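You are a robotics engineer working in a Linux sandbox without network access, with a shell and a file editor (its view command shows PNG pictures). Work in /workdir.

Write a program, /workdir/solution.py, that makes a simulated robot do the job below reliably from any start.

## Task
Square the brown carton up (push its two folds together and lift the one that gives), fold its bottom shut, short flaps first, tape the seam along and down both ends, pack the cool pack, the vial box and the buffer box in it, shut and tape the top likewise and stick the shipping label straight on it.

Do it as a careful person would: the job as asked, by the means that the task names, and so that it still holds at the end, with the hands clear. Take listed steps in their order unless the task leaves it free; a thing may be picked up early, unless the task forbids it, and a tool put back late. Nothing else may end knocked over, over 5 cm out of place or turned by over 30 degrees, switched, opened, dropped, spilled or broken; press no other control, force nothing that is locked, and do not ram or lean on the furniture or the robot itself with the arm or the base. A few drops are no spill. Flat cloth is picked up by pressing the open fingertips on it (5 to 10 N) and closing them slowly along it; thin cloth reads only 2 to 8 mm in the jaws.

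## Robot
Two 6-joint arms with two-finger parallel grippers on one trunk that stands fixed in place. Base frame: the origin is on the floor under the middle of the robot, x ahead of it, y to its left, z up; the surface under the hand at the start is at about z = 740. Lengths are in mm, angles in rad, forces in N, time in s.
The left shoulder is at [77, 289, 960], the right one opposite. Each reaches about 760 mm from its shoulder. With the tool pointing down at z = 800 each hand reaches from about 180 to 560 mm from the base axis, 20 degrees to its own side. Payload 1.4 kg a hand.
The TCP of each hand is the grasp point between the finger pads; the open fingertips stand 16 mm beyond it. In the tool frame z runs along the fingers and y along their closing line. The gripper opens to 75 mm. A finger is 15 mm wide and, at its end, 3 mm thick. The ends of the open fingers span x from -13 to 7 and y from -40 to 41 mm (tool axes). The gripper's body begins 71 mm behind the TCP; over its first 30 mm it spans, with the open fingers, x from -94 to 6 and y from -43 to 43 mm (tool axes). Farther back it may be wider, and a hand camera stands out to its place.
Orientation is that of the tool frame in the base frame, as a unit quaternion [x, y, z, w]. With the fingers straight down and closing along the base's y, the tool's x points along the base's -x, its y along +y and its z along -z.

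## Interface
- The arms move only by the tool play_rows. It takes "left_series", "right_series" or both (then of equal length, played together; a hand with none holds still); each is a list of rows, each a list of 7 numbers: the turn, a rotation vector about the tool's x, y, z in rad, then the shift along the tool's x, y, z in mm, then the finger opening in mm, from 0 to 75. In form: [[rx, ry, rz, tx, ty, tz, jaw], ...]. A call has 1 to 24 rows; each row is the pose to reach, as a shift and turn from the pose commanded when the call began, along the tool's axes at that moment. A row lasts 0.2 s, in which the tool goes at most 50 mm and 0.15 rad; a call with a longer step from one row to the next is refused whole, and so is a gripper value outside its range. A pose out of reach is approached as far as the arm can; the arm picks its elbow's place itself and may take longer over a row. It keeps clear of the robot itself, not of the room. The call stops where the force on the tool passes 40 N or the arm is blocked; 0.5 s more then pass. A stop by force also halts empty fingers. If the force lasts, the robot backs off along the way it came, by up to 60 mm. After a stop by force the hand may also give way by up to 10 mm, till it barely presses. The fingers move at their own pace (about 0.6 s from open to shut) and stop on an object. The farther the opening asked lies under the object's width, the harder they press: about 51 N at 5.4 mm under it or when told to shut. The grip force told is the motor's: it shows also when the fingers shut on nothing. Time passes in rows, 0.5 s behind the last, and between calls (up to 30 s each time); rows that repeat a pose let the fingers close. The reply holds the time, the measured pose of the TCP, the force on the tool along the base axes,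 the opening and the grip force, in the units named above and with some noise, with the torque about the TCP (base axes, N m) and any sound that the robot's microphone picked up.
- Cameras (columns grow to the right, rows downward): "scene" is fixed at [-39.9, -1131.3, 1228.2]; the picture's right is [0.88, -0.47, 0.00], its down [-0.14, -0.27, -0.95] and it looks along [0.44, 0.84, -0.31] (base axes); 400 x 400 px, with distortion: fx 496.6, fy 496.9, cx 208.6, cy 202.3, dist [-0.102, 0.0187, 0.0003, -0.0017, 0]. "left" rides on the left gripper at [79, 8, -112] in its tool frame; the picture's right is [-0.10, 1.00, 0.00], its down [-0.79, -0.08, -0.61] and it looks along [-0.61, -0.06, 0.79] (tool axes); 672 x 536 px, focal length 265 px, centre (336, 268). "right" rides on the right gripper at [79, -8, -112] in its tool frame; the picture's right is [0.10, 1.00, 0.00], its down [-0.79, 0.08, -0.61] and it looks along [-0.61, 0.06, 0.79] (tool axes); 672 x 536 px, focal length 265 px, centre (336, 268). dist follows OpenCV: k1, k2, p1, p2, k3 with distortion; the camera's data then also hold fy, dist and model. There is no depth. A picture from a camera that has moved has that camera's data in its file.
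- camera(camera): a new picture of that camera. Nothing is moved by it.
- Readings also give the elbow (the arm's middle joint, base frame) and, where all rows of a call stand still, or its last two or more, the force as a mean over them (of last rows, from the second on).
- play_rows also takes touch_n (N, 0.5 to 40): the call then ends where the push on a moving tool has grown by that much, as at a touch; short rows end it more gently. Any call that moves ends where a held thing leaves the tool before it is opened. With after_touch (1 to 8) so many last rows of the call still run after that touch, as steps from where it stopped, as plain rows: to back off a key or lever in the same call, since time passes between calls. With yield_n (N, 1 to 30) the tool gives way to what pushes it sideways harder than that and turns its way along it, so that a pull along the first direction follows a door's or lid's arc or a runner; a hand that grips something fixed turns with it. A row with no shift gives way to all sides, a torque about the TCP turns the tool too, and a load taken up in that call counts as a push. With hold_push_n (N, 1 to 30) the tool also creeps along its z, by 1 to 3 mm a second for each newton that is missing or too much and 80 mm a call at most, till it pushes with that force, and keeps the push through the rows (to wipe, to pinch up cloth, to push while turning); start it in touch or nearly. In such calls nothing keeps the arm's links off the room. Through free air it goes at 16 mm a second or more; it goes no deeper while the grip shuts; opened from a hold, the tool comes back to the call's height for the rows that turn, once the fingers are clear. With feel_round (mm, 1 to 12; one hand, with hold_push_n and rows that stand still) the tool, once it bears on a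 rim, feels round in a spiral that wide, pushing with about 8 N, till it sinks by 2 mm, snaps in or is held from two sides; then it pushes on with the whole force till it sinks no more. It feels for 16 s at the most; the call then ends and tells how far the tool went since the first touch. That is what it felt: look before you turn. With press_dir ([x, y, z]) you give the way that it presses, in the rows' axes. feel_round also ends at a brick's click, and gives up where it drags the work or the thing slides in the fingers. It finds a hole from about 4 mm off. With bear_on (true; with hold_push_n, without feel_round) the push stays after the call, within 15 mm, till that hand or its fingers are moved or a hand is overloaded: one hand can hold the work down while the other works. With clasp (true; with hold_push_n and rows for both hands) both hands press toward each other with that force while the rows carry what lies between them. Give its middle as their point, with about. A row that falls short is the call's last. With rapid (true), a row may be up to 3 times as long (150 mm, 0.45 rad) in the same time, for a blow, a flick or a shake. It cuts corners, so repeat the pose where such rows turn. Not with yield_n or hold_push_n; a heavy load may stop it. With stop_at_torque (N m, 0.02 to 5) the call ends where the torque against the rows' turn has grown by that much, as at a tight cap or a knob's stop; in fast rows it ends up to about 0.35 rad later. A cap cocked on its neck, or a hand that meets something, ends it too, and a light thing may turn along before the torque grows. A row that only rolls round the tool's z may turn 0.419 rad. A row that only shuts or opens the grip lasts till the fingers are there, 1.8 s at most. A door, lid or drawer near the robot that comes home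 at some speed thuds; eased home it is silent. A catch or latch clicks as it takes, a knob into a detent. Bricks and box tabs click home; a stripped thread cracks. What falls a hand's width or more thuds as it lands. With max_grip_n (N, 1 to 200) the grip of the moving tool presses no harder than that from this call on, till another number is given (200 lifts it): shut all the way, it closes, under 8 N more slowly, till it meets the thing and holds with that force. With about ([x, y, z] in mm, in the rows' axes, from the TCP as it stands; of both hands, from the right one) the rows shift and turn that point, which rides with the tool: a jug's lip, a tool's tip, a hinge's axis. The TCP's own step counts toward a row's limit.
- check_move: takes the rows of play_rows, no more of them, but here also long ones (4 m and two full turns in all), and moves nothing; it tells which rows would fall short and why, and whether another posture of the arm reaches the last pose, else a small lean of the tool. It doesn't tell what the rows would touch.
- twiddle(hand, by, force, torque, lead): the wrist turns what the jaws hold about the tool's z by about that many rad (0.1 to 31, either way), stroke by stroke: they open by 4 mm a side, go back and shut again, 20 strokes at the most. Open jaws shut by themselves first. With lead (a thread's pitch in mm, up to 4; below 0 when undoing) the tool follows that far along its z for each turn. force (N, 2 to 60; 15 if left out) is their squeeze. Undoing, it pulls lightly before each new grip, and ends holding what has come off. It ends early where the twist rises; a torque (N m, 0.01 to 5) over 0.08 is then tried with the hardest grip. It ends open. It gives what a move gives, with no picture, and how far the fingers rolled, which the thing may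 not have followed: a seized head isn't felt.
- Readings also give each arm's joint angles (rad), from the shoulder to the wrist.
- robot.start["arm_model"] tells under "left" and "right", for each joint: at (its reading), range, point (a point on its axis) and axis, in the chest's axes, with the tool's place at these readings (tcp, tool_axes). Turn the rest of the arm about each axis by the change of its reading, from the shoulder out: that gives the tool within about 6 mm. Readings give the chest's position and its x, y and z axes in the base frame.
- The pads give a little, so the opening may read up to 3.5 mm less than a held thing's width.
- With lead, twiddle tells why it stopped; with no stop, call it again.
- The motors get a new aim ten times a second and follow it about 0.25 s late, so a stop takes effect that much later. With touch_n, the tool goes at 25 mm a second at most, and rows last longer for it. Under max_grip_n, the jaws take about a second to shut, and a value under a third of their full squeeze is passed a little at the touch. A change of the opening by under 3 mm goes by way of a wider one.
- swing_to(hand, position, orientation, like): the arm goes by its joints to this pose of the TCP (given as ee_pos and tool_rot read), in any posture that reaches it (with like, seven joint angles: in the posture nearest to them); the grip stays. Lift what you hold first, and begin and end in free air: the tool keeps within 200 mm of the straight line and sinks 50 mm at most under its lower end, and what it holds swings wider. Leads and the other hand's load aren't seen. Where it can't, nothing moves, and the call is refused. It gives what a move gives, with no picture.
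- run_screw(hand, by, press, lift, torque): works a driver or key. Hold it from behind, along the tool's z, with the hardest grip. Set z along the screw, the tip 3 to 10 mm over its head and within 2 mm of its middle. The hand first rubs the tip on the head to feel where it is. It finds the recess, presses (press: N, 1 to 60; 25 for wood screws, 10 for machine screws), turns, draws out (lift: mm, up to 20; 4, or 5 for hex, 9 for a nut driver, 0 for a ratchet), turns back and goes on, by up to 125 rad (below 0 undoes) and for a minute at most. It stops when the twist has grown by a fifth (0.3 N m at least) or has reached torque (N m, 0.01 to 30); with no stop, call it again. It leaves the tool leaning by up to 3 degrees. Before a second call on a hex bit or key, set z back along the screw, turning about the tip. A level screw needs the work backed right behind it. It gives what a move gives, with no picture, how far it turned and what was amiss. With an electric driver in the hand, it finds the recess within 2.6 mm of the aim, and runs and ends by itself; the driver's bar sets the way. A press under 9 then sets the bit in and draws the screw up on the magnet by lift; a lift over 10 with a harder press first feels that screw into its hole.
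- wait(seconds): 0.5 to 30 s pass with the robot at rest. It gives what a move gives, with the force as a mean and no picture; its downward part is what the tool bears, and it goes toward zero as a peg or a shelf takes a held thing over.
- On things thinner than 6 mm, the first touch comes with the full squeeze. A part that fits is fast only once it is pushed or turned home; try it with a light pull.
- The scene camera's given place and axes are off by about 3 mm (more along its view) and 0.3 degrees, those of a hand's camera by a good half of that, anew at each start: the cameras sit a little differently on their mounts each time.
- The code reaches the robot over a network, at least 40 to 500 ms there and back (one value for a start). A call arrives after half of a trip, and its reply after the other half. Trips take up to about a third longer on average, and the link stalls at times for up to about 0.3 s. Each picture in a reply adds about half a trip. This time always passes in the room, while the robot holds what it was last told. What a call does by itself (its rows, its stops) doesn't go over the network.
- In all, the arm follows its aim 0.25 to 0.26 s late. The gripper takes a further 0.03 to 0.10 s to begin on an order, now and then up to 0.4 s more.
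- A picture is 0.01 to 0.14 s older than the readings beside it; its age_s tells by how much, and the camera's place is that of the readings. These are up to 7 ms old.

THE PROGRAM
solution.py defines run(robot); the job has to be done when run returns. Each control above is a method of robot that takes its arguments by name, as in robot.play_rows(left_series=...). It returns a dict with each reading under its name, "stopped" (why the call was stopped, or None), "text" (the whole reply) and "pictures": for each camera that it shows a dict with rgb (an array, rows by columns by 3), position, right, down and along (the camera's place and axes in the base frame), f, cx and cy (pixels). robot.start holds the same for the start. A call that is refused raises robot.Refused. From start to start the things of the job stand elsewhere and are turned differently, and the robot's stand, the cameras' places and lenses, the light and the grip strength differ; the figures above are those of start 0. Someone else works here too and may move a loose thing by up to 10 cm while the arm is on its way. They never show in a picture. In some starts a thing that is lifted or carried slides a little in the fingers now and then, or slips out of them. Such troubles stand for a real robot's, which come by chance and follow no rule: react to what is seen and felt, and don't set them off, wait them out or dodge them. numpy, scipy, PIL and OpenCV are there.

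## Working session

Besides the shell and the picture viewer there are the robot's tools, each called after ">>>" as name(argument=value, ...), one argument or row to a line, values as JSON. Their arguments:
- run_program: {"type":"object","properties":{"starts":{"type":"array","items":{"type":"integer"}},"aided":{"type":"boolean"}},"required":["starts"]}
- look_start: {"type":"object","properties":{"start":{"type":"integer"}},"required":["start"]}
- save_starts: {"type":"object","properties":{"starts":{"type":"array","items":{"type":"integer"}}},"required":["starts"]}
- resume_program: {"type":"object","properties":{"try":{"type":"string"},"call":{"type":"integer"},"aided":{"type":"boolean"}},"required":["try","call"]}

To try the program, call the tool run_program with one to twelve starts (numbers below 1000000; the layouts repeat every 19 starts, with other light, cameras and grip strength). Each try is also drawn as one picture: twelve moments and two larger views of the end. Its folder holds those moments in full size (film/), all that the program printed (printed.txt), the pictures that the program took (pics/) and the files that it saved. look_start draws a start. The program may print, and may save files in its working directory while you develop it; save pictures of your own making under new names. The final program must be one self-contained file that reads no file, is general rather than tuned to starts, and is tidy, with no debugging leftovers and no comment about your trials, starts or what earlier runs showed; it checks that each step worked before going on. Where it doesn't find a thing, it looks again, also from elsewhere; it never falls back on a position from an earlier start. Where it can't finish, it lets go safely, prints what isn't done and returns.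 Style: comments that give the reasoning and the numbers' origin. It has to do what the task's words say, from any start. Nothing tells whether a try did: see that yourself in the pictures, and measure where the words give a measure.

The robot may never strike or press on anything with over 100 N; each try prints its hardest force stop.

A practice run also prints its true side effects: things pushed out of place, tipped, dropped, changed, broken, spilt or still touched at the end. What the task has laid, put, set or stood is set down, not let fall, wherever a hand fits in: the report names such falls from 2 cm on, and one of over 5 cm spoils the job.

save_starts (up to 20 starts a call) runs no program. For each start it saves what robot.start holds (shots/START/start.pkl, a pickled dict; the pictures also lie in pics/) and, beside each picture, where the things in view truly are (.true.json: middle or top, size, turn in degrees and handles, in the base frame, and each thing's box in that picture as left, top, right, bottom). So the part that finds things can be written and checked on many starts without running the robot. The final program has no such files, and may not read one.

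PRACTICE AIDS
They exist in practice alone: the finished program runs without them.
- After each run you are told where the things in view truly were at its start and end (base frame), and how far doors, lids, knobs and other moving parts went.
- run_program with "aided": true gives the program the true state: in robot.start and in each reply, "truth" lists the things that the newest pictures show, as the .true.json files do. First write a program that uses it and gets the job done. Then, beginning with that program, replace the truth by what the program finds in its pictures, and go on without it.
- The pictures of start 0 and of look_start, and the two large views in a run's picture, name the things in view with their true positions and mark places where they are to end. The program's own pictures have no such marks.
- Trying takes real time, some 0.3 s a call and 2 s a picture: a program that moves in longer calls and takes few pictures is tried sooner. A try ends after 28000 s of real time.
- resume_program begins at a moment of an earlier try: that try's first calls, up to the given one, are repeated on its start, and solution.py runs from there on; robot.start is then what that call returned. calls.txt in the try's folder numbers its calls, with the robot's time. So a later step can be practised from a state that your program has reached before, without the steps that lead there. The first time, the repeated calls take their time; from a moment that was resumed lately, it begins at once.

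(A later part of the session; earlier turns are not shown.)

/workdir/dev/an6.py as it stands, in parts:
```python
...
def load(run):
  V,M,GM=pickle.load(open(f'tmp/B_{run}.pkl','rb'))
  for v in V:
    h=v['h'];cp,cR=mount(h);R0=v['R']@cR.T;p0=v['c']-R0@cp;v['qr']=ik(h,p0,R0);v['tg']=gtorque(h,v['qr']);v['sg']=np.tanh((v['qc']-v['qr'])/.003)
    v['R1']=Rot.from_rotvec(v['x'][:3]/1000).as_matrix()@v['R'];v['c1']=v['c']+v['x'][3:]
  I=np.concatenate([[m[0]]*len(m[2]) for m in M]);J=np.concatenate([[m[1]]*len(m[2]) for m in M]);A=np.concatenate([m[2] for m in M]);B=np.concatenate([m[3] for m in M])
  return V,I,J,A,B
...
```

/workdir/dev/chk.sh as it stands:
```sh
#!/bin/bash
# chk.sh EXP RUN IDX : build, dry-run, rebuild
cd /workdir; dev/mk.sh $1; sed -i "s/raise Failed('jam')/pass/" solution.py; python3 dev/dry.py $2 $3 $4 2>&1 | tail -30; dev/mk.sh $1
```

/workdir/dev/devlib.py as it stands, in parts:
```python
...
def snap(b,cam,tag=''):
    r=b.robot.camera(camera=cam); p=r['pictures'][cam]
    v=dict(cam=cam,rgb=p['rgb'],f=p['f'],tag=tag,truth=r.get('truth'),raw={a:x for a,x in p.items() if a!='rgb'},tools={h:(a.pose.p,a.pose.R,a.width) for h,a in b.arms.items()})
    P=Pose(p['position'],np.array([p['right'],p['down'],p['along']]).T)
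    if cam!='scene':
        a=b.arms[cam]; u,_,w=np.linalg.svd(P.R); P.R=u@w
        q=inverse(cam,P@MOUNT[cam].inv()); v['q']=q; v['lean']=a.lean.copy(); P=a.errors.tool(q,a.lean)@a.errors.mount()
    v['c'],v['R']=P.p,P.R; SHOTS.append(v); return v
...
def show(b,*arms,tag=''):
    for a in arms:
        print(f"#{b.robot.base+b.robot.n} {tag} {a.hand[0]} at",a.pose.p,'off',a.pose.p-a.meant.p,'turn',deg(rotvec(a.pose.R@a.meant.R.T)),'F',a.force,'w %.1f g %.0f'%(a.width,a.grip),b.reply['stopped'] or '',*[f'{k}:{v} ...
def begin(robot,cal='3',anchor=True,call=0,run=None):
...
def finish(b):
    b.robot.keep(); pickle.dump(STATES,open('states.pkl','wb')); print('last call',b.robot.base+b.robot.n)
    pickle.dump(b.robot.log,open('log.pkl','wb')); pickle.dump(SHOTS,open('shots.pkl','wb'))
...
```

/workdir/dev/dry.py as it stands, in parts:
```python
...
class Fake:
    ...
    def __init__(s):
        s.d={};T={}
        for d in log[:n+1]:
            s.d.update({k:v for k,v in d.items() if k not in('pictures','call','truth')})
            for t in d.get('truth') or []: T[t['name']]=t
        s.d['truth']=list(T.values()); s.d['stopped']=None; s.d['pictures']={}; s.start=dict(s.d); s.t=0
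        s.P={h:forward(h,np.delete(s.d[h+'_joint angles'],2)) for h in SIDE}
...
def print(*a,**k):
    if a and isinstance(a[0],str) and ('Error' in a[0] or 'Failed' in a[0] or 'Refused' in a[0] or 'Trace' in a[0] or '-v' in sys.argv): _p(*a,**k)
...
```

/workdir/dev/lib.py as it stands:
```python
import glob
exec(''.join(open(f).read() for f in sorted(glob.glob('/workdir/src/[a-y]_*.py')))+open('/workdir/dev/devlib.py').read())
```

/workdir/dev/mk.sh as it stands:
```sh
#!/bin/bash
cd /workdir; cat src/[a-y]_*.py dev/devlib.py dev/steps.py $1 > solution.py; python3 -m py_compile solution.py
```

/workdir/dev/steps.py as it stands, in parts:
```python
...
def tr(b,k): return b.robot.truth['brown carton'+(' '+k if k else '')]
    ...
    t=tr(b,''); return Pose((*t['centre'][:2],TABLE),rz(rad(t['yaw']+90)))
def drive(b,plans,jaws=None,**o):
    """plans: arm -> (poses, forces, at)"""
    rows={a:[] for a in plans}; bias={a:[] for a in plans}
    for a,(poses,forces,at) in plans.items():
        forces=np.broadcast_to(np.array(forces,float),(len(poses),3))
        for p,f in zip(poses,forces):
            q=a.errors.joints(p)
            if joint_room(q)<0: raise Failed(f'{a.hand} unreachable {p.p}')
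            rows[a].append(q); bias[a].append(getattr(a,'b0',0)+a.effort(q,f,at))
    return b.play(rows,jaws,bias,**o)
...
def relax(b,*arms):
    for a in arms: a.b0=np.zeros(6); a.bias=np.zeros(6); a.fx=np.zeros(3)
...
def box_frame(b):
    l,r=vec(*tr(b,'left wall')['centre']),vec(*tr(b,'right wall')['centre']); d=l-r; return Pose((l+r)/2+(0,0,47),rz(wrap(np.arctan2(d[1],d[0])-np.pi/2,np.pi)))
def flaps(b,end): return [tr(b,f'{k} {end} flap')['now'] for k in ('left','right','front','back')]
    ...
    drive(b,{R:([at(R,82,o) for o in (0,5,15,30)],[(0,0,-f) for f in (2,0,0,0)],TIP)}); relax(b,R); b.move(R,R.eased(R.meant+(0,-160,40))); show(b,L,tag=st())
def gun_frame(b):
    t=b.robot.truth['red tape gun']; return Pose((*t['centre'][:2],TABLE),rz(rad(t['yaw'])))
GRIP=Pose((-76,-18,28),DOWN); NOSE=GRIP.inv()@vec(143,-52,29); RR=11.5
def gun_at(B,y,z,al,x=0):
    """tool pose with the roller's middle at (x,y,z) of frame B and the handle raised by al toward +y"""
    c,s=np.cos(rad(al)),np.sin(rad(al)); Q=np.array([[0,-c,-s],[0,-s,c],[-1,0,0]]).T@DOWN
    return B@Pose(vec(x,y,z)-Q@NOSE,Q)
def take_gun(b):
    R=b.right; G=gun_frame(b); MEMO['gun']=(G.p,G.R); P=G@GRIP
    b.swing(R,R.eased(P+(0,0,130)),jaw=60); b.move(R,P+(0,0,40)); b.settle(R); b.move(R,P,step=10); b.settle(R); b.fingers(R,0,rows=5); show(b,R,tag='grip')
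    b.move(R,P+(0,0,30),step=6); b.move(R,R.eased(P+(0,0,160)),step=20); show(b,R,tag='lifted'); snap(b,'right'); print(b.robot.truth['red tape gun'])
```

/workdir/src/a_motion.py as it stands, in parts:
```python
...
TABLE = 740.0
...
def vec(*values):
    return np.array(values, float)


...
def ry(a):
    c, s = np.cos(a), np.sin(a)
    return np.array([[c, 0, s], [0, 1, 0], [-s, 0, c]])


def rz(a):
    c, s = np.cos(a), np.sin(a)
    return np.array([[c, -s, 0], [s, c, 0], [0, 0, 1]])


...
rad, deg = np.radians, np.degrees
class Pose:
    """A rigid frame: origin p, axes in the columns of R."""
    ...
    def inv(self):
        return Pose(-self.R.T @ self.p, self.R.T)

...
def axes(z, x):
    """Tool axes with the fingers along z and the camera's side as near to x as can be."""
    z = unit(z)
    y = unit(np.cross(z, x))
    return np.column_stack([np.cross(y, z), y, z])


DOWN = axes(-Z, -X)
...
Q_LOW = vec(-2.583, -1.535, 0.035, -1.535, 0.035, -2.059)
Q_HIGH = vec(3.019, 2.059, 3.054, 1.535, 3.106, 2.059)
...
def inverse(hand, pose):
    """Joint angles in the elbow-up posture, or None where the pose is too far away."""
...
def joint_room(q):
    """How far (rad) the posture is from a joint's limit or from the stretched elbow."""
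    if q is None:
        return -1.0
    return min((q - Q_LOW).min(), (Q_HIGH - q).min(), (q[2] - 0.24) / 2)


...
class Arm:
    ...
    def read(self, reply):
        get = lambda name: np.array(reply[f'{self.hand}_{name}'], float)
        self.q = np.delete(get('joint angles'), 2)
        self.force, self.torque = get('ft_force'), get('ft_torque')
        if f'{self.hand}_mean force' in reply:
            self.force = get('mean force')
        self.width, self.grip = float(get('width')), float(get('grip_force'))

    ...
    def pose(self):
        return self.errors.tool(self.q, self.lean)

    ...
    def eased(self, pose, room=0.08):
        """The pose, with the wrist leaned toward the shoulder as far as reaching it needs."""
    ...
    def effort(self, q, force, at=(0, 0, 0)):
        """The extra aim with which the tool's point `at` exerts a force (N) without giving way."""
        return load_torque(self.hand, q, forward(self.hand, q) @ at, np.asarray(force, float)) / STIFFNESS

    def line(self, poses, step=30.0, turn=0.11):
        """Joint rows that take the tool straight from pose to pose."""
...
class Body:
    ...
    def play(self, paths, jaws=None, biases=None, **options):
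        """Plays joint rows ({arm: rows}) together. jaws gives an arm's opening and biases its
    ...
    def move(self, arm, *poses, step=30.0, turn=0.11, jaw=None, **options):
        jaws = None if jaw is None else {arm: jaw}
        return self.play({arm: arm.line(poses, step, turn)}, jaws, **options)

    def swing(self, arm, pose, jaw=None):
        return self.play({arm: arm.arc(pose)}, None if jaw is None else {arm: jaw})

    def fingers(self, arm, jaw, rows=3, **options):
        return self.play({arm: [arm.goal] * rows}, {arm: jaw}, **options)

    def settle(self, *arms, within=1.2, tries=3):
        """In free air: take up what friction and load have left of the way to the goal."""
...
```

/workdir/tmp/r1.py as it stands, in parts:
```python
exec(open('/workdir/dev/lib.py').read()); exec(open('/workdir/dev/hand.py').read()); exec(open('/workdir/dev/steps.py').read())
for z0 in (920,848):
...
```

```bash
cd /workdir; python3 - <<'E'
import json
for s in range(19):
    d=json.load(open(f'shots/{s}/pics/000_scene.true.json'))
    T={t['name']:t for t in d['things']}
    for c in ('left','right'):
        for t in json.load(open(f'shots/{s}/pics/000_{c}.true.json'))['things']: T[t['name']]=t
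    f=lambda n:(f"({T[n]['centre'][0]:.0f},{T[n]['centre'][1]:.0f}) {T[n]['yaw']:.0f}" if n in T else '-').ljust(18)
    print(s,*[f(n) for n in ('red tape gun','label feeder','brown carton','cool pack','vial box','buffer box')])
E
cat > tmp/r3.py <<'E'
exec(open('/workdir/dev/lib.py').read())
def grip(beta,gx): return Pose((gx,-18,26),ry(-rad(beta))@axes(-Z,X))
def gun_at(B,y,z,al,GR,x=0):
    c,s=np.cos(rad(al)),np.sin(rad(al)); Q=np.array([[0,-c,-s],[0,-s,c],[-1,0,0]]).T
    return B@Pose(vec(x,y,z)-Q@vec(143,-52,29),Q)@GR
seq=((-122,-55,90),(-122,0,90),(-110,11,90),(0,11,90),(110,11,90),(110,11,45),(122,-10,35),(122,-65,35),(125,-65,60),(150,-50,85))
for z0 in (920,848):
 for beta in (0,20,40):
  for bx,by in ((389,0),(420,-80)):
   for yaw in (0,25,50):
    B=Pose((bx,by,z0),rz(rad(yaw))); GR=grip(beta,-50); out=[]
    for y,z,al in seq:
        q=inverse('right',gun_at(B,y,z,al,GR)); r=joint_room(q)
        out.append('%5.2f%s'%(r,' ' if q is None else 'abcdef'[np.minimum(q-Q_LOW,Q_HIGH-q).argmin()]))
    print(z0,'%2d'%beta,bx,'%3d %3d'%(by,yaw),*out)
E
python3 tmp/r3.py
```

```text
0 -                  -                  (466,-112) -85     (443,202) 0        (301,139) 96       (496,102) -125    
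1 -                  -                  (388,-58) -71      (566,289) 1        (351,140) -13      (521,178) -118    
2 -                  -                  (365,75) -90       (351,405) 39       (320,260) -2       (423,245) -100    
3 (439,-451) 10      (626,-325) -90     (415,-25) -90      (505,304) -60      (415,123) 2        (621,170) -95     
4 -                  -                  (328,-5) -59       (499,390) -15      (318,234) 121      (530,56) 2        
5 -                  -                  (450,-10) -88      (457,330) -12      (437,212) -17      (648,206) -141    
6 (337,-520) 0       -                  (365,-142) -105    (276,215) 59       (282,71) 60        (427,134) 61      
7 (439,-351) 10      (626,-225) -90     (415,75) -90       (554,380) 157      (370,260) -2       (502,255) -47     
8 (427,-278) 12      -                  (470,58) -99       (601,330) 84       (384,228) -180     (500,381) 89      
9 (383,-373) 5       -                  (383,-23) -117     (440,337) -68      (306,315) -119     (402,186) -163    
10 -                  -                  (467,-68) -68      (454,350) 169      (449,132) 132      (587,269) 32      
11 (339,-401) 5       (570,-307) -112    (326,18) -90       (325,331) 95       (238,208) -103     (509,-86) -110    
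12 -                  -                  (355,-95) -86      (411,135) -164     (534,123) 83       (374,248) -18     
13 (486,-410) 8       (719,-365) -123    (487,-41) -93      (504,305) -142     (403,155) -135     (676,-153) 75     
14 -                  (517,-225) -111    (445,120) -88      (386,321) -14      (267,296) 81       (544,335) 97      
15 -                  (594,-420) -88     (372,-136) -69     (387,201) -125     (321,57) -23       (508,124) 127     
16 (480,-413) 14      -                  (427,-33) -91      (492,188) -75      (369,183) 97       (597,214) -46     
17 -                  -                  (393,-149) -77     (232,78) 159       (474,169) 21       (362,43) -100     
18 (391,-361) 4       -                  -                  (370,245) -133     (511,230) -157     (479,85) 167      
920  0 389   0   0  0.42c  0.61c  0.67c  0.52e  0.38e  0.15e -1.00  -1.00   0.28e  0.33e
920  0 389   0  25  0.55c  0.72c  0.76c  0.81c  0.86e  0.56e  0.51e  0.51e  0.61e  0.73e
920  0 389   0  50  0.80d  0.88e  0.89e  0.86c  0.81c  0.88d  0.69d  0.47d  0.68d  0.66c
920  0 420 -80   0  0.39c  0.58c  0.63c  0.78e  0.55e  0.36e  0.33e  0.33e  0.39e  0.47e
920  0 420 -80  25  0.61c  0.77c  0.79c  0.74c  0.83c  0.67e  0.60e  0.59d  0.71d  0.76c
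920  0 420 -80  50  0.65e  0.65e  0.67e  0.85c  0.71c  0.62c  0.57c  0.37d  0.45c  0.49c
920 20 389   0   0  0.79c  0.90e  0.87e  0.67e  0.46e -1.00  -1.00  -1.00  -1.00   0.37e
920 20 389   0  25  0.90c  0.85c  0.83c  0.80c  0.70e  0.27e  0.11e  0.29e  0.52e  0.71e
920 20 389   0  50  0.79e  0.69e  0.68e  0.78e  0.80c  0.67e  0.53e  0.53e  0.85e  0.90c
920 20 420 -80   0  0.74c  0.92c  0.89c  0.81e  0.64e -1.00  -1.00  -1.00   0.29e  0.58e
920 20 420 -80  25  0.93c  0.83c  0.81c  0.84c  0.79e  0.46e  0.35e  0.35e  0.62e  0.85e
920 20 420 -80  50  0.73e  0.62e  0.62e  0.78e  0.85c  0.77e  0.60e  0.60e  0.78c  0.85c
920 40 389   0   0  0.82d  0.66d  0.60d  0.44d -1.00  -1.00  -1.00  -1.00  -1.00  -1.00 
920 40 389   0  25  0.74d  0.60d  0.58d  0.54d  0.39d -1.00  -1.00  -1.00  -1.00   0.42d
920 40 389   0  50  0.54d  0.37d  0.36d  0.51d  0.54d  0.42e  0.40e  0.40e  0.63e  0.67d
920 40 420 -80   0  0.83d  0.70d  0.67d  0.56d  0.32d -1.00  -1.00  -1.00  -1.00   0.27d
920 40 420 -80  25  0.71d  0.57d  0.55d  0.59d  0.53d -1.00  -1.00  -1.00   0.42d  0.60d
920 40 420 -80  50  0.48d  0.28d  0.27d  0.52d  0.61d  0.63e  0.44e  0.44e  0.80e  0.77d
848  0 389   0   0  0.23c  0.37c  0.43c  0.52e  0.38e  0.26e -1.00  -1.00   0.28e  0.33e
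848  0 389   0  25  0.39c  0.51c  0.53c  0.60c  0.77d  0.56e  0.51e  0.51e  0.56d  0.56d
848  0 389   0  50  0.49d  0.73d  0.77d  0.64c  0.59c  0.57d  0.40d  0.19d  0.34d  0.47d
848  0 420 -80   0  0.19c  0.34c  0.38c  0.56c  0.55e  0.36e  0.33e  0.33e  0.39e  0.47e
848  0 420 -80  25  0.42d  0.56c  0.57c  0.52c  0.61c  0.64d  0.53d  0.36d  0.42d  0.48d
848  0 420 -80  50  0.53d  0.65e  0.67e  0.63c  0.48c  0.44c  0.27d -0.02d  0.26d  0.31c
848 20 389   0   0  0.54c  0.72c  0.79c  0.67e  0.54e -1.00  -1.00  -1.00  -1.00   0.47e
848 20 389   0  25  0.67c  0.84c  0.88c  0.93c  0.84e  0.38e  0.29e  0.29e  0.52e  0.80e
848 20 389   0  50  0.89e  0.82e  0.82e  0.92c  0.93c  0.67e  0.53e  0.53e  0.85e  0.79c
848 20 420 -80   0  0.49c  0.68c  0.73c  0.89e  0.68e -1.00  -1.00  -1.00   0.36e  0.58e
848 20 420 -80  25  0.73c  0.89c  0.91c  0.86c  0.93c  0.46e  0.35e  0.35e  0.62e  0.90c
848 20 420 -80  50  0.76e  0.76e  0.77e  0.92c  0.82c  0.75c  0.60e  0.60e  0.58c  0.61c
848 40 389   0   0  0.90c  0.85d  0.82d  0.66d  0.36d -1.00  -1.00  -1.00  -1.00   0.15d
848 40 389   0  25  0.87c  0.77d  0.75d  0.72d  0.60d -1.00  -1.00  -1.00   0.21d  0.59d
848 40 389   0  50  0.69e  0.58d  0.57d  0.69d  0.72d  0.56e  0.40e  0.40e  0.75e  0.81c
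848 40 420 -80   0  0.87c  0.87d  0.84d  0.74d  0.55d -1.00  -1.00  -1.00  -1.00   0.48d
848 40 420 -80  25  0.85c  0.75d  0.73d  0.76d  0.71d  0.24d -1.00   0.02d  0.57e  0.75e
848 40 420 -80  50  0.63e  0.52d  0.52d  0.70d  0.79d  0.63e  0.44e  0.44e  0.90e  0.91c
```

View /workdir/runs/044_start7/film.png

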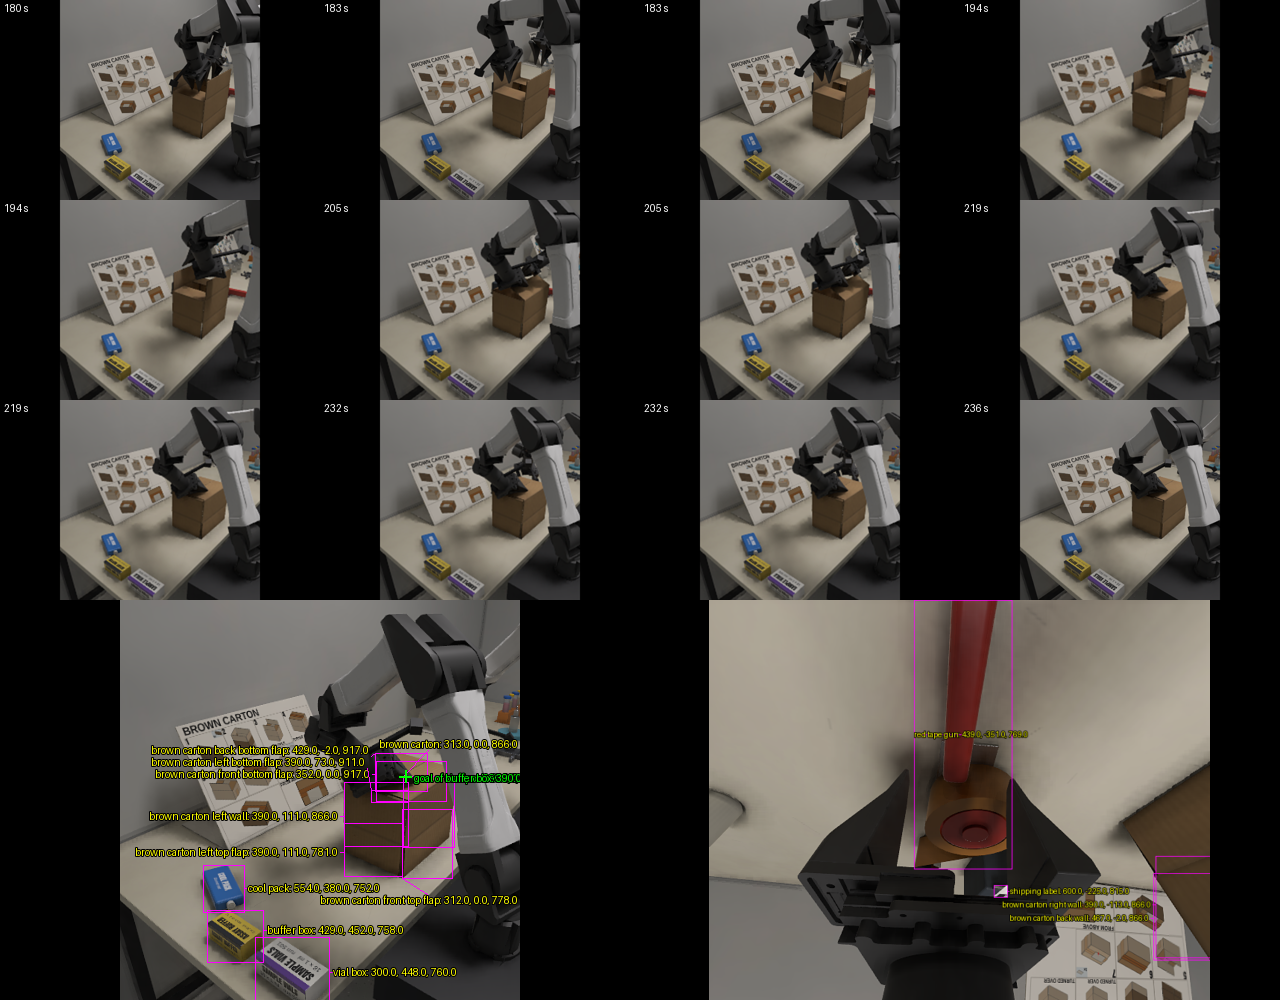

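```bash
cd /workdir; python3 - <<'E'
s=open('dev/steps.py').read()
s=s[:s.index('def gun_frame')]
s+='''def gun_frame(b):
    t=b.robot.truth['red tape gun']; return Pose((*t['centre'][:2],TABLE),rz(rad(t['yaw'])))
CARRY=Pose((-76,-18,28),DOWN); GRIP=Pose((-38,-18,28),axes(-Z,X)); ROLLER=vec(143,-52,29); NOSE=GRIP.inv()@ROLLER; RR=11.5
def gun_at(B,y,z,al,x=0):
    """tool pose with the roller's middle at (x,y,z) of frame B and the handle raised by al toward +y"""
    c,s=np.cos(rad(al)),np.sin(rad(al)); Q=np.array([[0,-c,-s],[0,-s,c],[-1,0,0]]).T
    return B@Pose(vec(x,y,z)-Q@ROLLER,Q)@GRIP
def pick_gun(b,grip):
    R=b.right; P=gun_frame(b)@grip
    b.swing(R,R.eased(P+(0,0,120)),jaw=60); snap(b,'right'); P=gun_frame(b)@grip; b.move(R,P+(0,0,45)); b.settle(R); b.move(R,P,step=12); b.settle(R); b.fingers(R,0,rows=5); show(b,R,tag='grip')
    b.move(R,P+(0,0,30),step=6); b.move(R,P+(0,0,90),step=20); show(b,R,tag='lifted'); snap(b,'right'); gun_truth(b,grip)
def gun_truth(b,grip):
    t=b.robot.truth['red tape gun']; G=(b.right.pose@grip.inv()).inv(); print('gun',t['yaw'],t['tilt'],G@t['centre']-(0,0,29),G@t['handles'][0]-(-93,-17,29))
def put_gun(b,G,grip):
    R=b.right; P=G@grip; b.move(R,P+(0,0,90)); b.move(R,P+(0,0,25),step=20); b.move(R,P+(0,0,0),step=6); show(b,R,tag='put'); b.fingers(R,60); b.move(R,P+(0,0,110))
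'''
open('dev/steps.py','w').write(s)
E
cat > dev/e19.py <<'E'
def run(robot):
    b=begin(robot,'7',call=107,run='044_start7');L,R=b.left,b.right
    try:
        B=box_frame(b)+(0,0,7); MEMO['B']=(B.p,B.R); print(B.p,deg(B.yaw))
        pick_gun(b,CARRY); Q=rz(rad(70)); G=Pose(vec(420,-400,TABLE)-Q@(37,8,0),Q); put_gun(b,G,CARRY)
        b.robot.truth['red tape gun']=dict(b.robot.truth['red tape gun'],centre=list(G.p),yaw=70)
        pick_gun(b,GRIP); b.move(R,R.eased(R.meant+(0,0,130)))
        b.swing(R,gun_at(B,-220,30,90)); b.settle(R); show(b,R,tag='ready'); snap(b,'right'); snap(b,'scene'); gun_truth(b,GRIP)
    except Exception as e: print(repr(e))
    finish(b)
E
dev/chk.sh dev/e19.py 044_start7 19
```

```text
Failed('the right arm does not reach [ 405. -375.  813.]')
dry ok, t=37
```

```bash
cd /workdir; sed -i "s/s.start=dict(s.d); s.t=0/s.start=dict(s.d); s.d['truth']=[]; s.t=0/" dev/dry.py; dev/chk.sh dev/e19.py 044_start7 19
```

```text
dry ok, t=65
```

>>> resume_program(
  try="044_start7",
  call=107,
  aided=true,
)

```text
start 7: the program ran to its end; ended at 278 s after 40 calls; force stops 0; side effects: sh gun is still touched; sample carton back bottom is still touched; sample carton front bottom is still touched; picture: runs/045_start7/film.png
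truly, at the start (base frame, mm): brown carton middle [415.0, 75.0, 742.0], turned -90.0 degrees; cool pack middle [554.0, 380.0, 752.0], turned 157.0 degrees; brown carton inside top [370.0, 75.0, 818.0], turned -90.0 degrees; vial box middle [370.0, 260.0, 760.0], turned -2.0 degrees; buffer box middle [502.0, 255.0, 758.0], turned -47.0 degrees; shipping label middle [600.0, -225.0, 815.0], turned -90.0 degrees; brown carton back bottom flap middle [326.0, -75.0, 751.0], turned to 0.0 degrees (shut 90.0, open 0.0); brown carton left bottom flap middle [330.0, 110.0, 748.0], turned to 0.0 degrees (shut 90.0, open 0.0); brown carton back wall middle [415.0, -75.0, 751.0], turned to 178.0 degrees (shut 90.0, open 0.0); brown carton front bottom flap middle [326.0, 75.0, 742.0], turned to 0.0 degrees (shut 90.0, open 0.0); brown carton left wall middle [415.0, 110.0, 748.0], turned to 2.0 degrees (shut 90.0, open 0.0); brown carton back top flap middle [504.0, -75.0, 751.0], turned to 0.0 degrees (shut 90.0, open 0.0); brown carton left top flap middle [500.0, 110.0, 748.0], turned to 0.0 degrees (shut 90.0, open 0.0); brown carton front top flap middle [504.0, 75.0, 742.0], turned to 0.0 degrees (shut 90.0, open 0.0); red tape gun middle [439.0, -351.0, 769.0], turned 10.0 degrees; label feeder middle [626.0, -225.0, 777.0], turned -90.0 degrees
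truly, at the end (base frame, mm): brown carton middle [313.0, 0.0, 866.0], turned -90.0 degrees; cool pack middle [554.0, 380.0, 752.0], turned 157.0 degrees; brown carton inside top [389.0, 0.0, 911.0], turned -90.0 degrees; vial box middle [300.0, 448.0, 760.0], turned 0.0 degrees; buffer box middle [429.0, 452.0, 758.0], turned 1.0 degrees; brown carton front bottom flap middle [351.0, 0.0, 917.0], turned to 89.6 degrees (shut 90.0, open 0.0); brown carton left bottom flap middle [389.0, 73.0, 912.0], turned to 91.6 degrees (shut 90.0, open 0.0); red tape gun middle [388.0, -273.0, 1087.0], turned 118.0 degrees; brown carton back bottom flap middle [428.0, -1.0, 917.0], turned to 90.4 degrees (shut 90.0, open 0.0); brown carton left wall middle [390.0, 111.0, 866.0], turned to 89.3 degrees (shut 90.0, open 0.0); brown carton right bottom flap middle [390.0, -74.0, 912.0], turned to 92.0 degrees (shut 90.0, open 0.0); brown carton back wall middle [466.0, -2.0, 866.0], turned to 90.7 degrees (shut 90.0, open 0.0); brown carton front top flap middle [312.0, 0.0, 778.0], turned to -1.5 degrees (shut 90.0, open 0.0); brown carton left top flap middle [390.0, 111.0, 781.0], turned to 0.0 degrees (shut 90.0, open 0.0); brown carton right wall middle [389.0, -113.0, 866.0], turned to 89.3 degrees (shut 90.0, open 0.0); leaflet middle [759.0, 70.0, 873.0], turned -90.0 degrees
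truly, parts that move: brown carton back bottom flap turns from 90 (shut) to 0 (open) degrees: 0 at the start, -0.6 to 90.4 on the way, 90.4 at the end; brown carton left bottom flap turns from 90 (shut) to 0 (open) degrees: 0 at the start, 0 to 91.6 on the way, 91.6 at the end; brown carton back wall turns from 90 (shut) to 0 (open) degrees: 178 at the start, 90.4 to 178 on the way, 90.7 at the end; brown carton front bottom flap turns from 90 (shut) to 0 (open) degrees: 0 at the start, 0 to 89.6 on the way, 89.6 at the end; brown carton left wall turns from 90 (shut) to 0 (open) degrees: 2 at the start, 2 to 89.6 on the way, 89.3 at the end; brown carton back top flap turns from 90 (shut) to 0 (open) degrees: 0 at the start, 0 to 1.9 on the way, 1.9 at the end; brown carton left top flap turns from 90 (shut) to 0 (open) degrees: 0 at the start, 0 to 0 on the way, 0 at the end; brown carton front top flap turns from 90 (shut) to 0 (open) degrees: 0 at the start, -1.5 to 0 on the way, -1.5 at the end
[388.5  -1.  920. ] -0.25578303073926084
#116 grip r at [ 372.2 -382.1  769.3] off [ 5.4 -0.2  1.3] turn [ 0.1 -0.8  0.4] F [ 0.9  0.2 -0.5] w 22.1 g 57 
#118 lifted r at [ 357.8 -380.3  850.9] off [-9.   1.6 -7.1] turn [0.7 2.4 0.2] F [ 1.8  0.5 -7.2] w 22.1 g 57 
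gun 10.0 3 [-4.4 -0.1 -3.4] [-3.9 -0.  -2.8]
#122 put r at [ 405.2 -514.2  769.6] off [-0.2  0.8  1.6] turn [ 0.2 -0.   0.5] F [-2.9  0.4  3.4] w 22.1 g 57 
#136 grip r at [ 418.5 -483.5  769.9] off [ 2.9 -1.9  2. ] turn [-0.1 -0.5  0.1] F [ 0.5 -0.8 -0.5] w 21.8 g 57 
#138 lifted r at [ 414.3 -485.9  848.4] off [-1.2 -4.2 -9.6] turn [-0.7  1.1 -0. ] F [-3.4  2.6 -6.4] w 21.8 g 57 
gun 70.0 1 [ 1.5 -1.2 -3. ] [ 1.  -2.2 -3.3]
#145 ready r at [ 390.9 -255.4 1130.5] off [ 2.5 -0.3 -0.5] turn [0.2 0.1 0.1] F [-2.5 -0.3 -7.1] w 21.8 g 57 
gun 119.0 90 [ 5.5 -0.2  1.8] [ 4.5 -0.6  1. ]
last call 147
```

View /workdir/runs/045_start7/film.png

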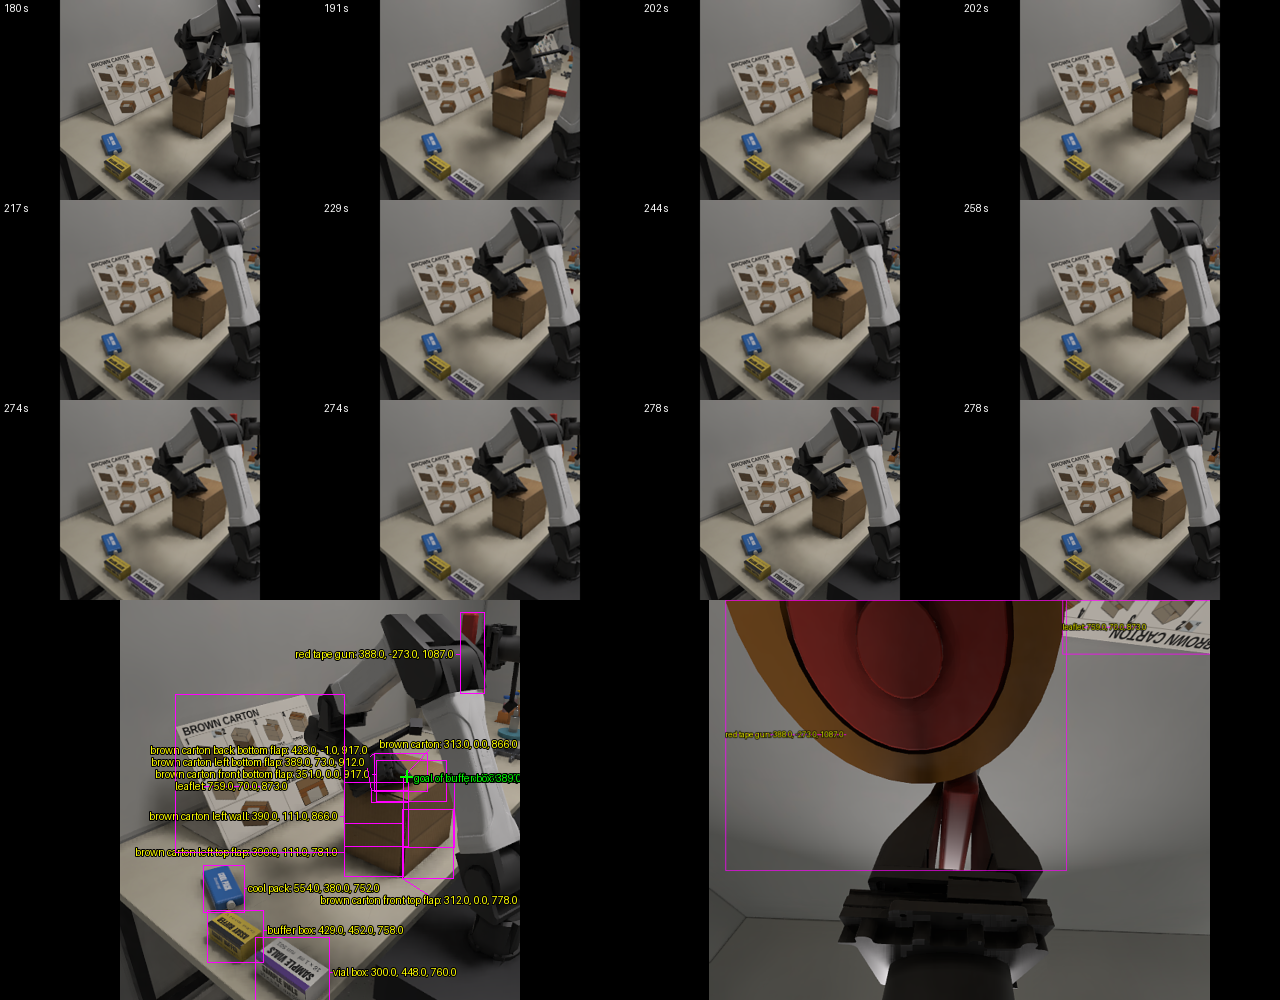

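```bash
cd /workdir; python3 - <<'E'
import pickle,numpy as np
np.set_printoptions(precision=1,suppress=True,linewidth=170)
for c in '37':
    x=pickle.load(open(f'tmp/cal_{c}.pkl','rb'))
    for h in x: print(c,h,x[h][:12]); print(x[h][12:].reshape(4,6))
E
python3 - <<'E'
s=open('/workdir/dev/steps.py').read()
s=s.replace("bias[a].append(getattr(a,'b0',0)+a.effort(q,f,at))","bias[a].append(getattr(a,'b0',0)+a.effort(q,f,at)+carry(a,q))")
s=s.replace("def drive(","def carry(a,q): return a.effort(q,(0,0,a.load[0]),a.load[1]) if getattr(a,'load',None) else 0\ndef drive(",1)
s+='''GUN_LOAD=(6.0,GRIP.inv()@vec(15,-5,25))
def roller(b,B): return B.inv()@(b.right.pose@NOSE)
def roll(b,B,seq,tag=''):
    """seq: (y,z,alpha,fy,fz)"""
    R=b.right; why=drive(b,{R:([gun_at(B,y,z,al) for y,z,al,fy,fz in seq],[B.R@(0,fy,fz) for y,z,al,fy,fz in seq],NOSE)})
    C=box_frame(b); print(f'#{b.robot.base+b.robot.n}',tag,vec(*seq[-1]),'at',roller(b,B),'F',R.force,'T',R.torque,'w%.1f'%R.width,'box',C.p,'%.1f'%deg(C.yaw),tr(b,'')['tilt'],flaps(b,MEMO.get('end','bottom'))[2:],why or '',*[f'{k}:{v}' for k,v in b.reply.items() if 'sound' in k or 'hear' in k])
'''
open('/workdir/dev/steps.py','w').write(s)
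E
cat > dev/e20.py <<'E'
def run(robot):
    b=begin(robot,'7',call=147,run='045_start7');L,R=b.left,b.right
    try:
        B=Pose(*MEMO['B'])+(-4,0,0); R.load=GUN_LOAD; R.b0=R.bias-carry(R,R.goal); print(R.b0*1000)
        roll(b,B,[(y,z,95,0,0) for y,z in np.linspace((-210,25),(-140,-20),5)])
        roll(b,B,[(y,-20,95,f,0) for y,f in ((-135,0),(-130,0),(-126,0),(-125,1),(-125,2),(-125,3),(-125,3))])
        roll(b,B,[(-125,z,95,3,0) for z in np.linspace(-17,-8,4)])
        roll(b,B,[(-125,z,95,3,0) for z in np.linspace(-5,0,4)])
        roll(b,B,[(-113.5-11.5*np.cos(t),11.5*np.sin(t),95,3*np.cos(t),-6*np.sin(t)) for t in np.linspace(.2,1.57,7)])
        for y0 in (-110,-90,-70,-50): roll(b,B,[(y,11.5,95,0,-8) for y in np.linspace(y0,y0+16,5)])
        print(b.reply['text']); snap(b,'scene'); snap(b,'left'); snap(b,'right'); gun_truth(b,GRIP); print([k for k in b.robot.truth if 'carton' not in k])
    except Exception as e: print(repr(e))
    finish(b)
E
dev/chk.sh dev/e20.py 045_start7 40
```

```text
3 right [-0.4 -0.2  0.4  0.6 -0.8 -0.7 -4.  -9.4 -1.4 -7.5 -1.7  1.1]
[[ -3.9  -4.2   5.8 -38.3 -16.7  13.2]
 [ -0.    0.6   0.1   0.9   4.7   0.2]
 [ -1.8  -0.1  -0.4  -1.3  -1.1  -0.8]
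 [ -0.   -0.    0.1   1.8   1.4   2.1]]
3 left [ -1.4  -0.3  -0.8   0.4   1.4   2.3  -9.7 -16.8   0.6  11.8   4.   -5. ]
[[ -1.5   3.3   2.6  41.8 -19.9  37.7]
 [  0.    1.   -0.1   3.8   8.4   0.6]
 [ -2.8  -1.   -0.4  -0.4  -0.8  -0.9]
 [  0.    0.    0.    1.4   1.7   6.4]]
7 right [  2.1   0.4  -0.1  -0.    0.4   1.7  -1.2 -12.    1.4  16.5   3.   -1.8]
[[ 3.7 -1.3 -0.7 67.3 34.3 12.1]
 [ 0.   1.2  0.6  5.4  4.5  0.7]
 [-2.3 -1.1  0.6  0.9 -0.5 -0.6]
 [ 0.  -0.  -0.   0.7  0.8  6.6]]
7 left [  2.   -0.6  -0.    2.4   0.    0.4  -1.7 -17.1   0.3  11.1   2.   -2.7]
[[ -0.9   4.7   0.7  38.1 -12.   14.7]
 [ -0.    1.   -0.3   6.2   2.2   0.3]
 [ -3.6  -0.6   0.3  -0.3  -1.5  -0.7]
 [ -0.    0.    0.    2.    2.8   3.2]]
dry ok, t=17
```

>>> resume_program(
  try="045_start7",
  call=147,
  aided=true,
)

```text
start 7: the program ran to its end; ended at 296 s after 12 calls; force stops 0; side effects: sample carton front bottom is still touched; sh gun is still touched; sample carton back bottom is still touched; picture: runs/046_start7/film.png
truly, at the start (base frame, mm): brown carton middle [415.0, 75.0, 742.0], turned -90.0 degrees; cool pack middle [554.0, 380.0, 752.0], turned 157.0 degrees; brown carton inside top [370.0, 75.0, 818.0], turned -90.0 degrees; vial box middle [370.0, 260.0, 760.0], turned -2.0 degrees; buffer box middle [502.0, 255.0, 758.0], turned -47.0 degrees; shipping label middle [600.0, -225.0, 815.0], turned -90.0 degrees; brown carton back bottom flap middle [326.0, -75.0, 751.0], turned to 0.0 degrees (shut 90.0, open 0.0); brown carton left bottom flap middle [330.0, 110.0, 748.0], turned to 0.0 degrees (shut 90.0, open 0.0); brown carton back wall middle [415.0, -75.0, 751.0], turned to 178.0 degrees (shut 90.0, open 0.0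); brown carton front bottom flap middle [326.0, 75.0, 742.0], turned to 0.0 degrees (shut 90.0, open 0.0); brown carton left wall middle [415.0, 110.0, 748.0], turned to 2.0 degrees (shut 90.0, open 0.0); brown carton back top flap middle [504.0, -75.0, 751.0], turned to 0.0 degrees (shut 90.0, open 0.0); brown carton left top flap middle [500.0, 110.0, 748.0], turned to 0.0 degrees (shut 90.0, open 0.0); brown carton front top flap middle [504.0, 75.0, 742.0], turned to 0.0 degrees (shut 90.0, open 0.0); red tape gun middle [439.0, -351.0, 769.0], turned 10.0 degrees; label feeder middle [626.0, -225.0, 777.0], turned -90.0 degrees
truly, at the end (base frame, mm): brown carton middle [313.0, 1.0, 867.0], turned -90.0 degrees; cool pack middle [554.0, 380.0, 752.0], turned 157.0 degrees; brown carton inside top [390.0, 1.0, 911.0], turned -90.0 degrees; vial box middle [300.0, 448.0, 760.0], turned 0.0 degrees; buffer box middle [429.0, 452.0, 758.0], turned 1.0 degrees; shipping label middle [600.0, -225.0, 815.0], turned -90.0 degrees; brown carton front bottom flap middle [351.0, 1.0, 918.0], turned to 89.6 degrees (shut 90.0, open 0.0); brown carton left bottom flap middle [389.0, 74.0, 912.0], turned to 91.6 degrees (shut 90.0, open 0.0); red tape gun middle [369.0, -142.0, 1008.0], turned -124.0 degrees; brown carton back bottom flap middle [428.0, -1.0, 917.0], turned to 90.5 degrees (shut 90.0, open 0.0); brown carton left wall middle [390.0, 112.0, 866.0], turned to 89.2 degrees (shut 90.0, open 0.0); brown carton back wall middle [467.0, -1.0, 867.0], turned to 90.8 degrees (shut 90.0, open 0.0); brown carton front top flap middle [312.0, 0.0, 778.0], turned to -1.6 degrees (shut 90.0, open 0.0); brown carton left top flap middle [390.0, 111.0, 781.0], turned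 to 0.0 degrees (shut 90.0, open 0.0); label feeder middle [626.0, -225.0, 777.0], turned -90.0 degrees; leaflet middle [759.0, 70.0, 873.0], turned -90.0 degrees
truly, parts that move: brown carton back bottom flap turns from 90 (shut) to 0 (open) degrees: 0 at the start, 0 to 90.5 on the way, 90.5 at the end; brown carton left bottom flap turns from 90 (shut) to 0 (open) degrees: 0 at the start, 0 to 91.6 on the way, 91.6 at the end; brown carton back wall turns from 90 (shut) to 0 (open) degrees: 178 at the start, 90.5 to 178 on the way, 90.8 at the end; brown carton front bottom flap turns from 90 (shut) to 0 (open) degrees: 0 at the start, 0 to 89.6 on the way, 89.6 at the end; brown carton left wall turns from 90 (shut) to 0 (open) degrees: 2 at the start, 2 to 89.5 on the way, 89.2 at the end; brown carton back top flap turns from 90 (shut) to 0 (open) degrees: 0 at the start, 0 to 0 on the way, 0 at the end; brown carton left top flap turns from 90 (shut) to 0 (open) degrees: 0 at the start, 0 to 0 on the way, 0 at the end; brown carton front top flap turns from 90 (shut) to 0 (open) degrees: 0 at the start, -1.6 to 0 on the way, -1.6 at the end
[  1.4  12.1  17.3 -22.8   6.   -3.5]
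#148  [-140.  -20.   95.    0.    0.] at [  -1.2 -141.2  -22.9] F [ 0.9 -1.5  0.4] T [0.  0.1 0.1] w22.0 box [389.5  -1.  913. ] -0.3 90 [89.6, 90.5] 
#149  [-125.  -20.   95.    3.    0.] at [   0.1 -122.6  -22.4] F [-1.8 -4.  -7.2] T [-0.3 -0.   0. ] w22.0 box [389.5  -1.  913. ] -0.3 90 [89.6, 90.5] 
#150  [-125.   -8.   95.    3.    0.] at [  -1.4 -123.7  -11.5] F [ 0.6 -0.9 -6.4] T [-0.2 -0.1 -0. ] w22.0 box [389.5  -1.  913. ] -0.3 90 [89.6, 90.5] 
#151  [-125.    0.   95.    3.    0.] at [  -1.1 -123.2   -2.9] F [ 0.  -1.4 -7.8] T [-0.3 -0.1 -0. ] w22.0 box [389.5  -1.  913. ] -0.3 90 [89.6, 90.5] 
#152  [-113.5   11.5   95.     0.    -6. ] at [ -19.6 -134.   -31.7] F [-1.4 -2.7 -5.9] T [0.1 0.  0.1] w22.0 box [389.5  -1.  913. ] -0.3 90 [89.6, 90.5] 
#153  [-94.   11.5  95.    0.   -8. ] at [ -28.3 -128.   -47.4] F [-0.8 -2.1 -4.7] T [0.1 0.1 0.1] w22.0 box [389.5  -1.  913. ] -0.3 90 [89.6, 90.5] 
#154  [-74.   11.5  95.    0.   -8. ] at [ -28.7 -124.2  -51.4] F [-2.2 -4.5 -5.6] T [-0.1  0.1  0.1] w22.0 box [389.5  -1.  913. ] -0.3 90 [89.6, 90.5] 
#155  [-54.   11.5  95.    0.   -8. ] at [ -29.4 -123.5  -54.2] F [-2.3 -6.2 -5.2] T [-0.3  0.   0.1] w22.0 box [389.5  -1.  913. ] -0.3 90 [89.6, 90.5] 
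#156  [-34.   11.5  95.    0.   -8. ] at [ -30.3 -123.1  -57.4] F [ -2.  -10.6  -7.6] T [-0.4 -0.1  0.2] w22.0 box [389.5  -1.  913. ] -0.3 90 [89.6, 90.5] 
t: 294.4
left_ee_pos: [346.4, 46.5, 930.9]
left_tool_rot: [-0.253, 0.879, -0.333, -0.228]
left_ft_force: [-2.9, 0.3, 17.3]
left_ft_torque: [1.08, -0.75, 0.2]
left_width: 0.2
left_grip_force: 40.5
left_joint angles: [0.333, 0.501, 0.0, 1.716, 0.911, 0.74, 0.901]
left_elbow: [198.7, 253.4, 1192.9]
right_ee_pos: [369.3, -109.4, 1055.0]
right_tool_rot: [-0.048, 0.744, -0.077, 0.662]
right_ft_force: [-2.0, -10.6, -7.6]
right_ft_torque: [-0.41, -0.06, 0.21]
right_width: 22.0
right_grip_force: 57.1
right_joint angles: [0.944, -0.291, 0.0, 2.429, -0.36, 2.559, -0.009]
right_elbow: [27.4, -342.5, 1211.9]
right joints allow a turn about the tool's z of: [1.92, -2.094]
chest position: [-0.1, -0.1, 960.1]
chest axes: [[1.0, 0.0, 0.0002], [0.0, 1.0, 0.0001], [-0.0002, -0.0001, 1.0]]
gun -124.0 82 [ 5.  -0.6  3. ] [ 5.3 -0.9  3.3]
['cool pack', 'vial box', 'buffer box', 'red tape gun', 'label feeder', 'leaflet', 'shipping label', 'rotor bucket']
last call 159
```

```bash
cd /workdir; cat > dev/e20.py <<'E'
def run(robot):
    b=begin(robot,'7',call=147,run='045_start7');L,R=b.left,b.right
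    try:
        B=Pose(*MEMO['B'])+(-4,0,0); R.load=GUN_LOAD; R.b0=R.bias-carry(R,R.goal)
        roll(b,B,[(y,z,95,0,0) for y,z in np.linspace((-210,25),(-140,-25),5)])
        roll(b,B,[(y,-25,95,f,0) for y,f in ((-135,0),(-130,0),(-126,0),(-124,1),(-123,2),(-123,4),(-123,4))])
        roll(b,B,[(-123,z,95,3,0) for z in np.linspace(-22,0,8)])
        roll(b,B,[(y,z,95,f,0) for y,z,f in ((-123,4,2),(-122,8,1),(-120,12,0),(-116,15,0),(-112,16,0),(-108,16,0),(-104,16,0))])
        roll(b,B,[(-104,12,95,0,-f) for f in (0,1,2,3,4)])
        for y0 in (-100,-80,-60): roll(b,B,[(y,11.5,95,0,-6) for y in np.linspace(y0,y0+16,5)])
        roll(b,B,[(-44,11.5,95,0,-f) for f in (8,10,12,12)])
        snap(b,'left'); b.play({L:L.line([L.meant+(0,0,15),L.meant+(0,40,50)],10)},biases={L:np.zeros(6)}); relax(b,L); print(flaps(b,'bottom'))
        b.swing(L,L.eased(Pose((470,90,1030),rz(rad(30))@ry(-rad(25))@DOWN))); snap(b,'left')
        b.swing(L,L.eased(Pose((430,120,1010),rz(rad(-80))@ry(-rad(55))@DOWN))); b.fingers(L,75); snap(b,'left'); snap(b,'scene'); gun_truth(b,GRIP); print([k for k in b.robot.truth if 'carton' not in k])
    except Exception as e: print(repr(e))
    finish(b)
E
dev/chk.sh dev/e20.py 045_start7 40
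```

```text
dry ok, t=30
```

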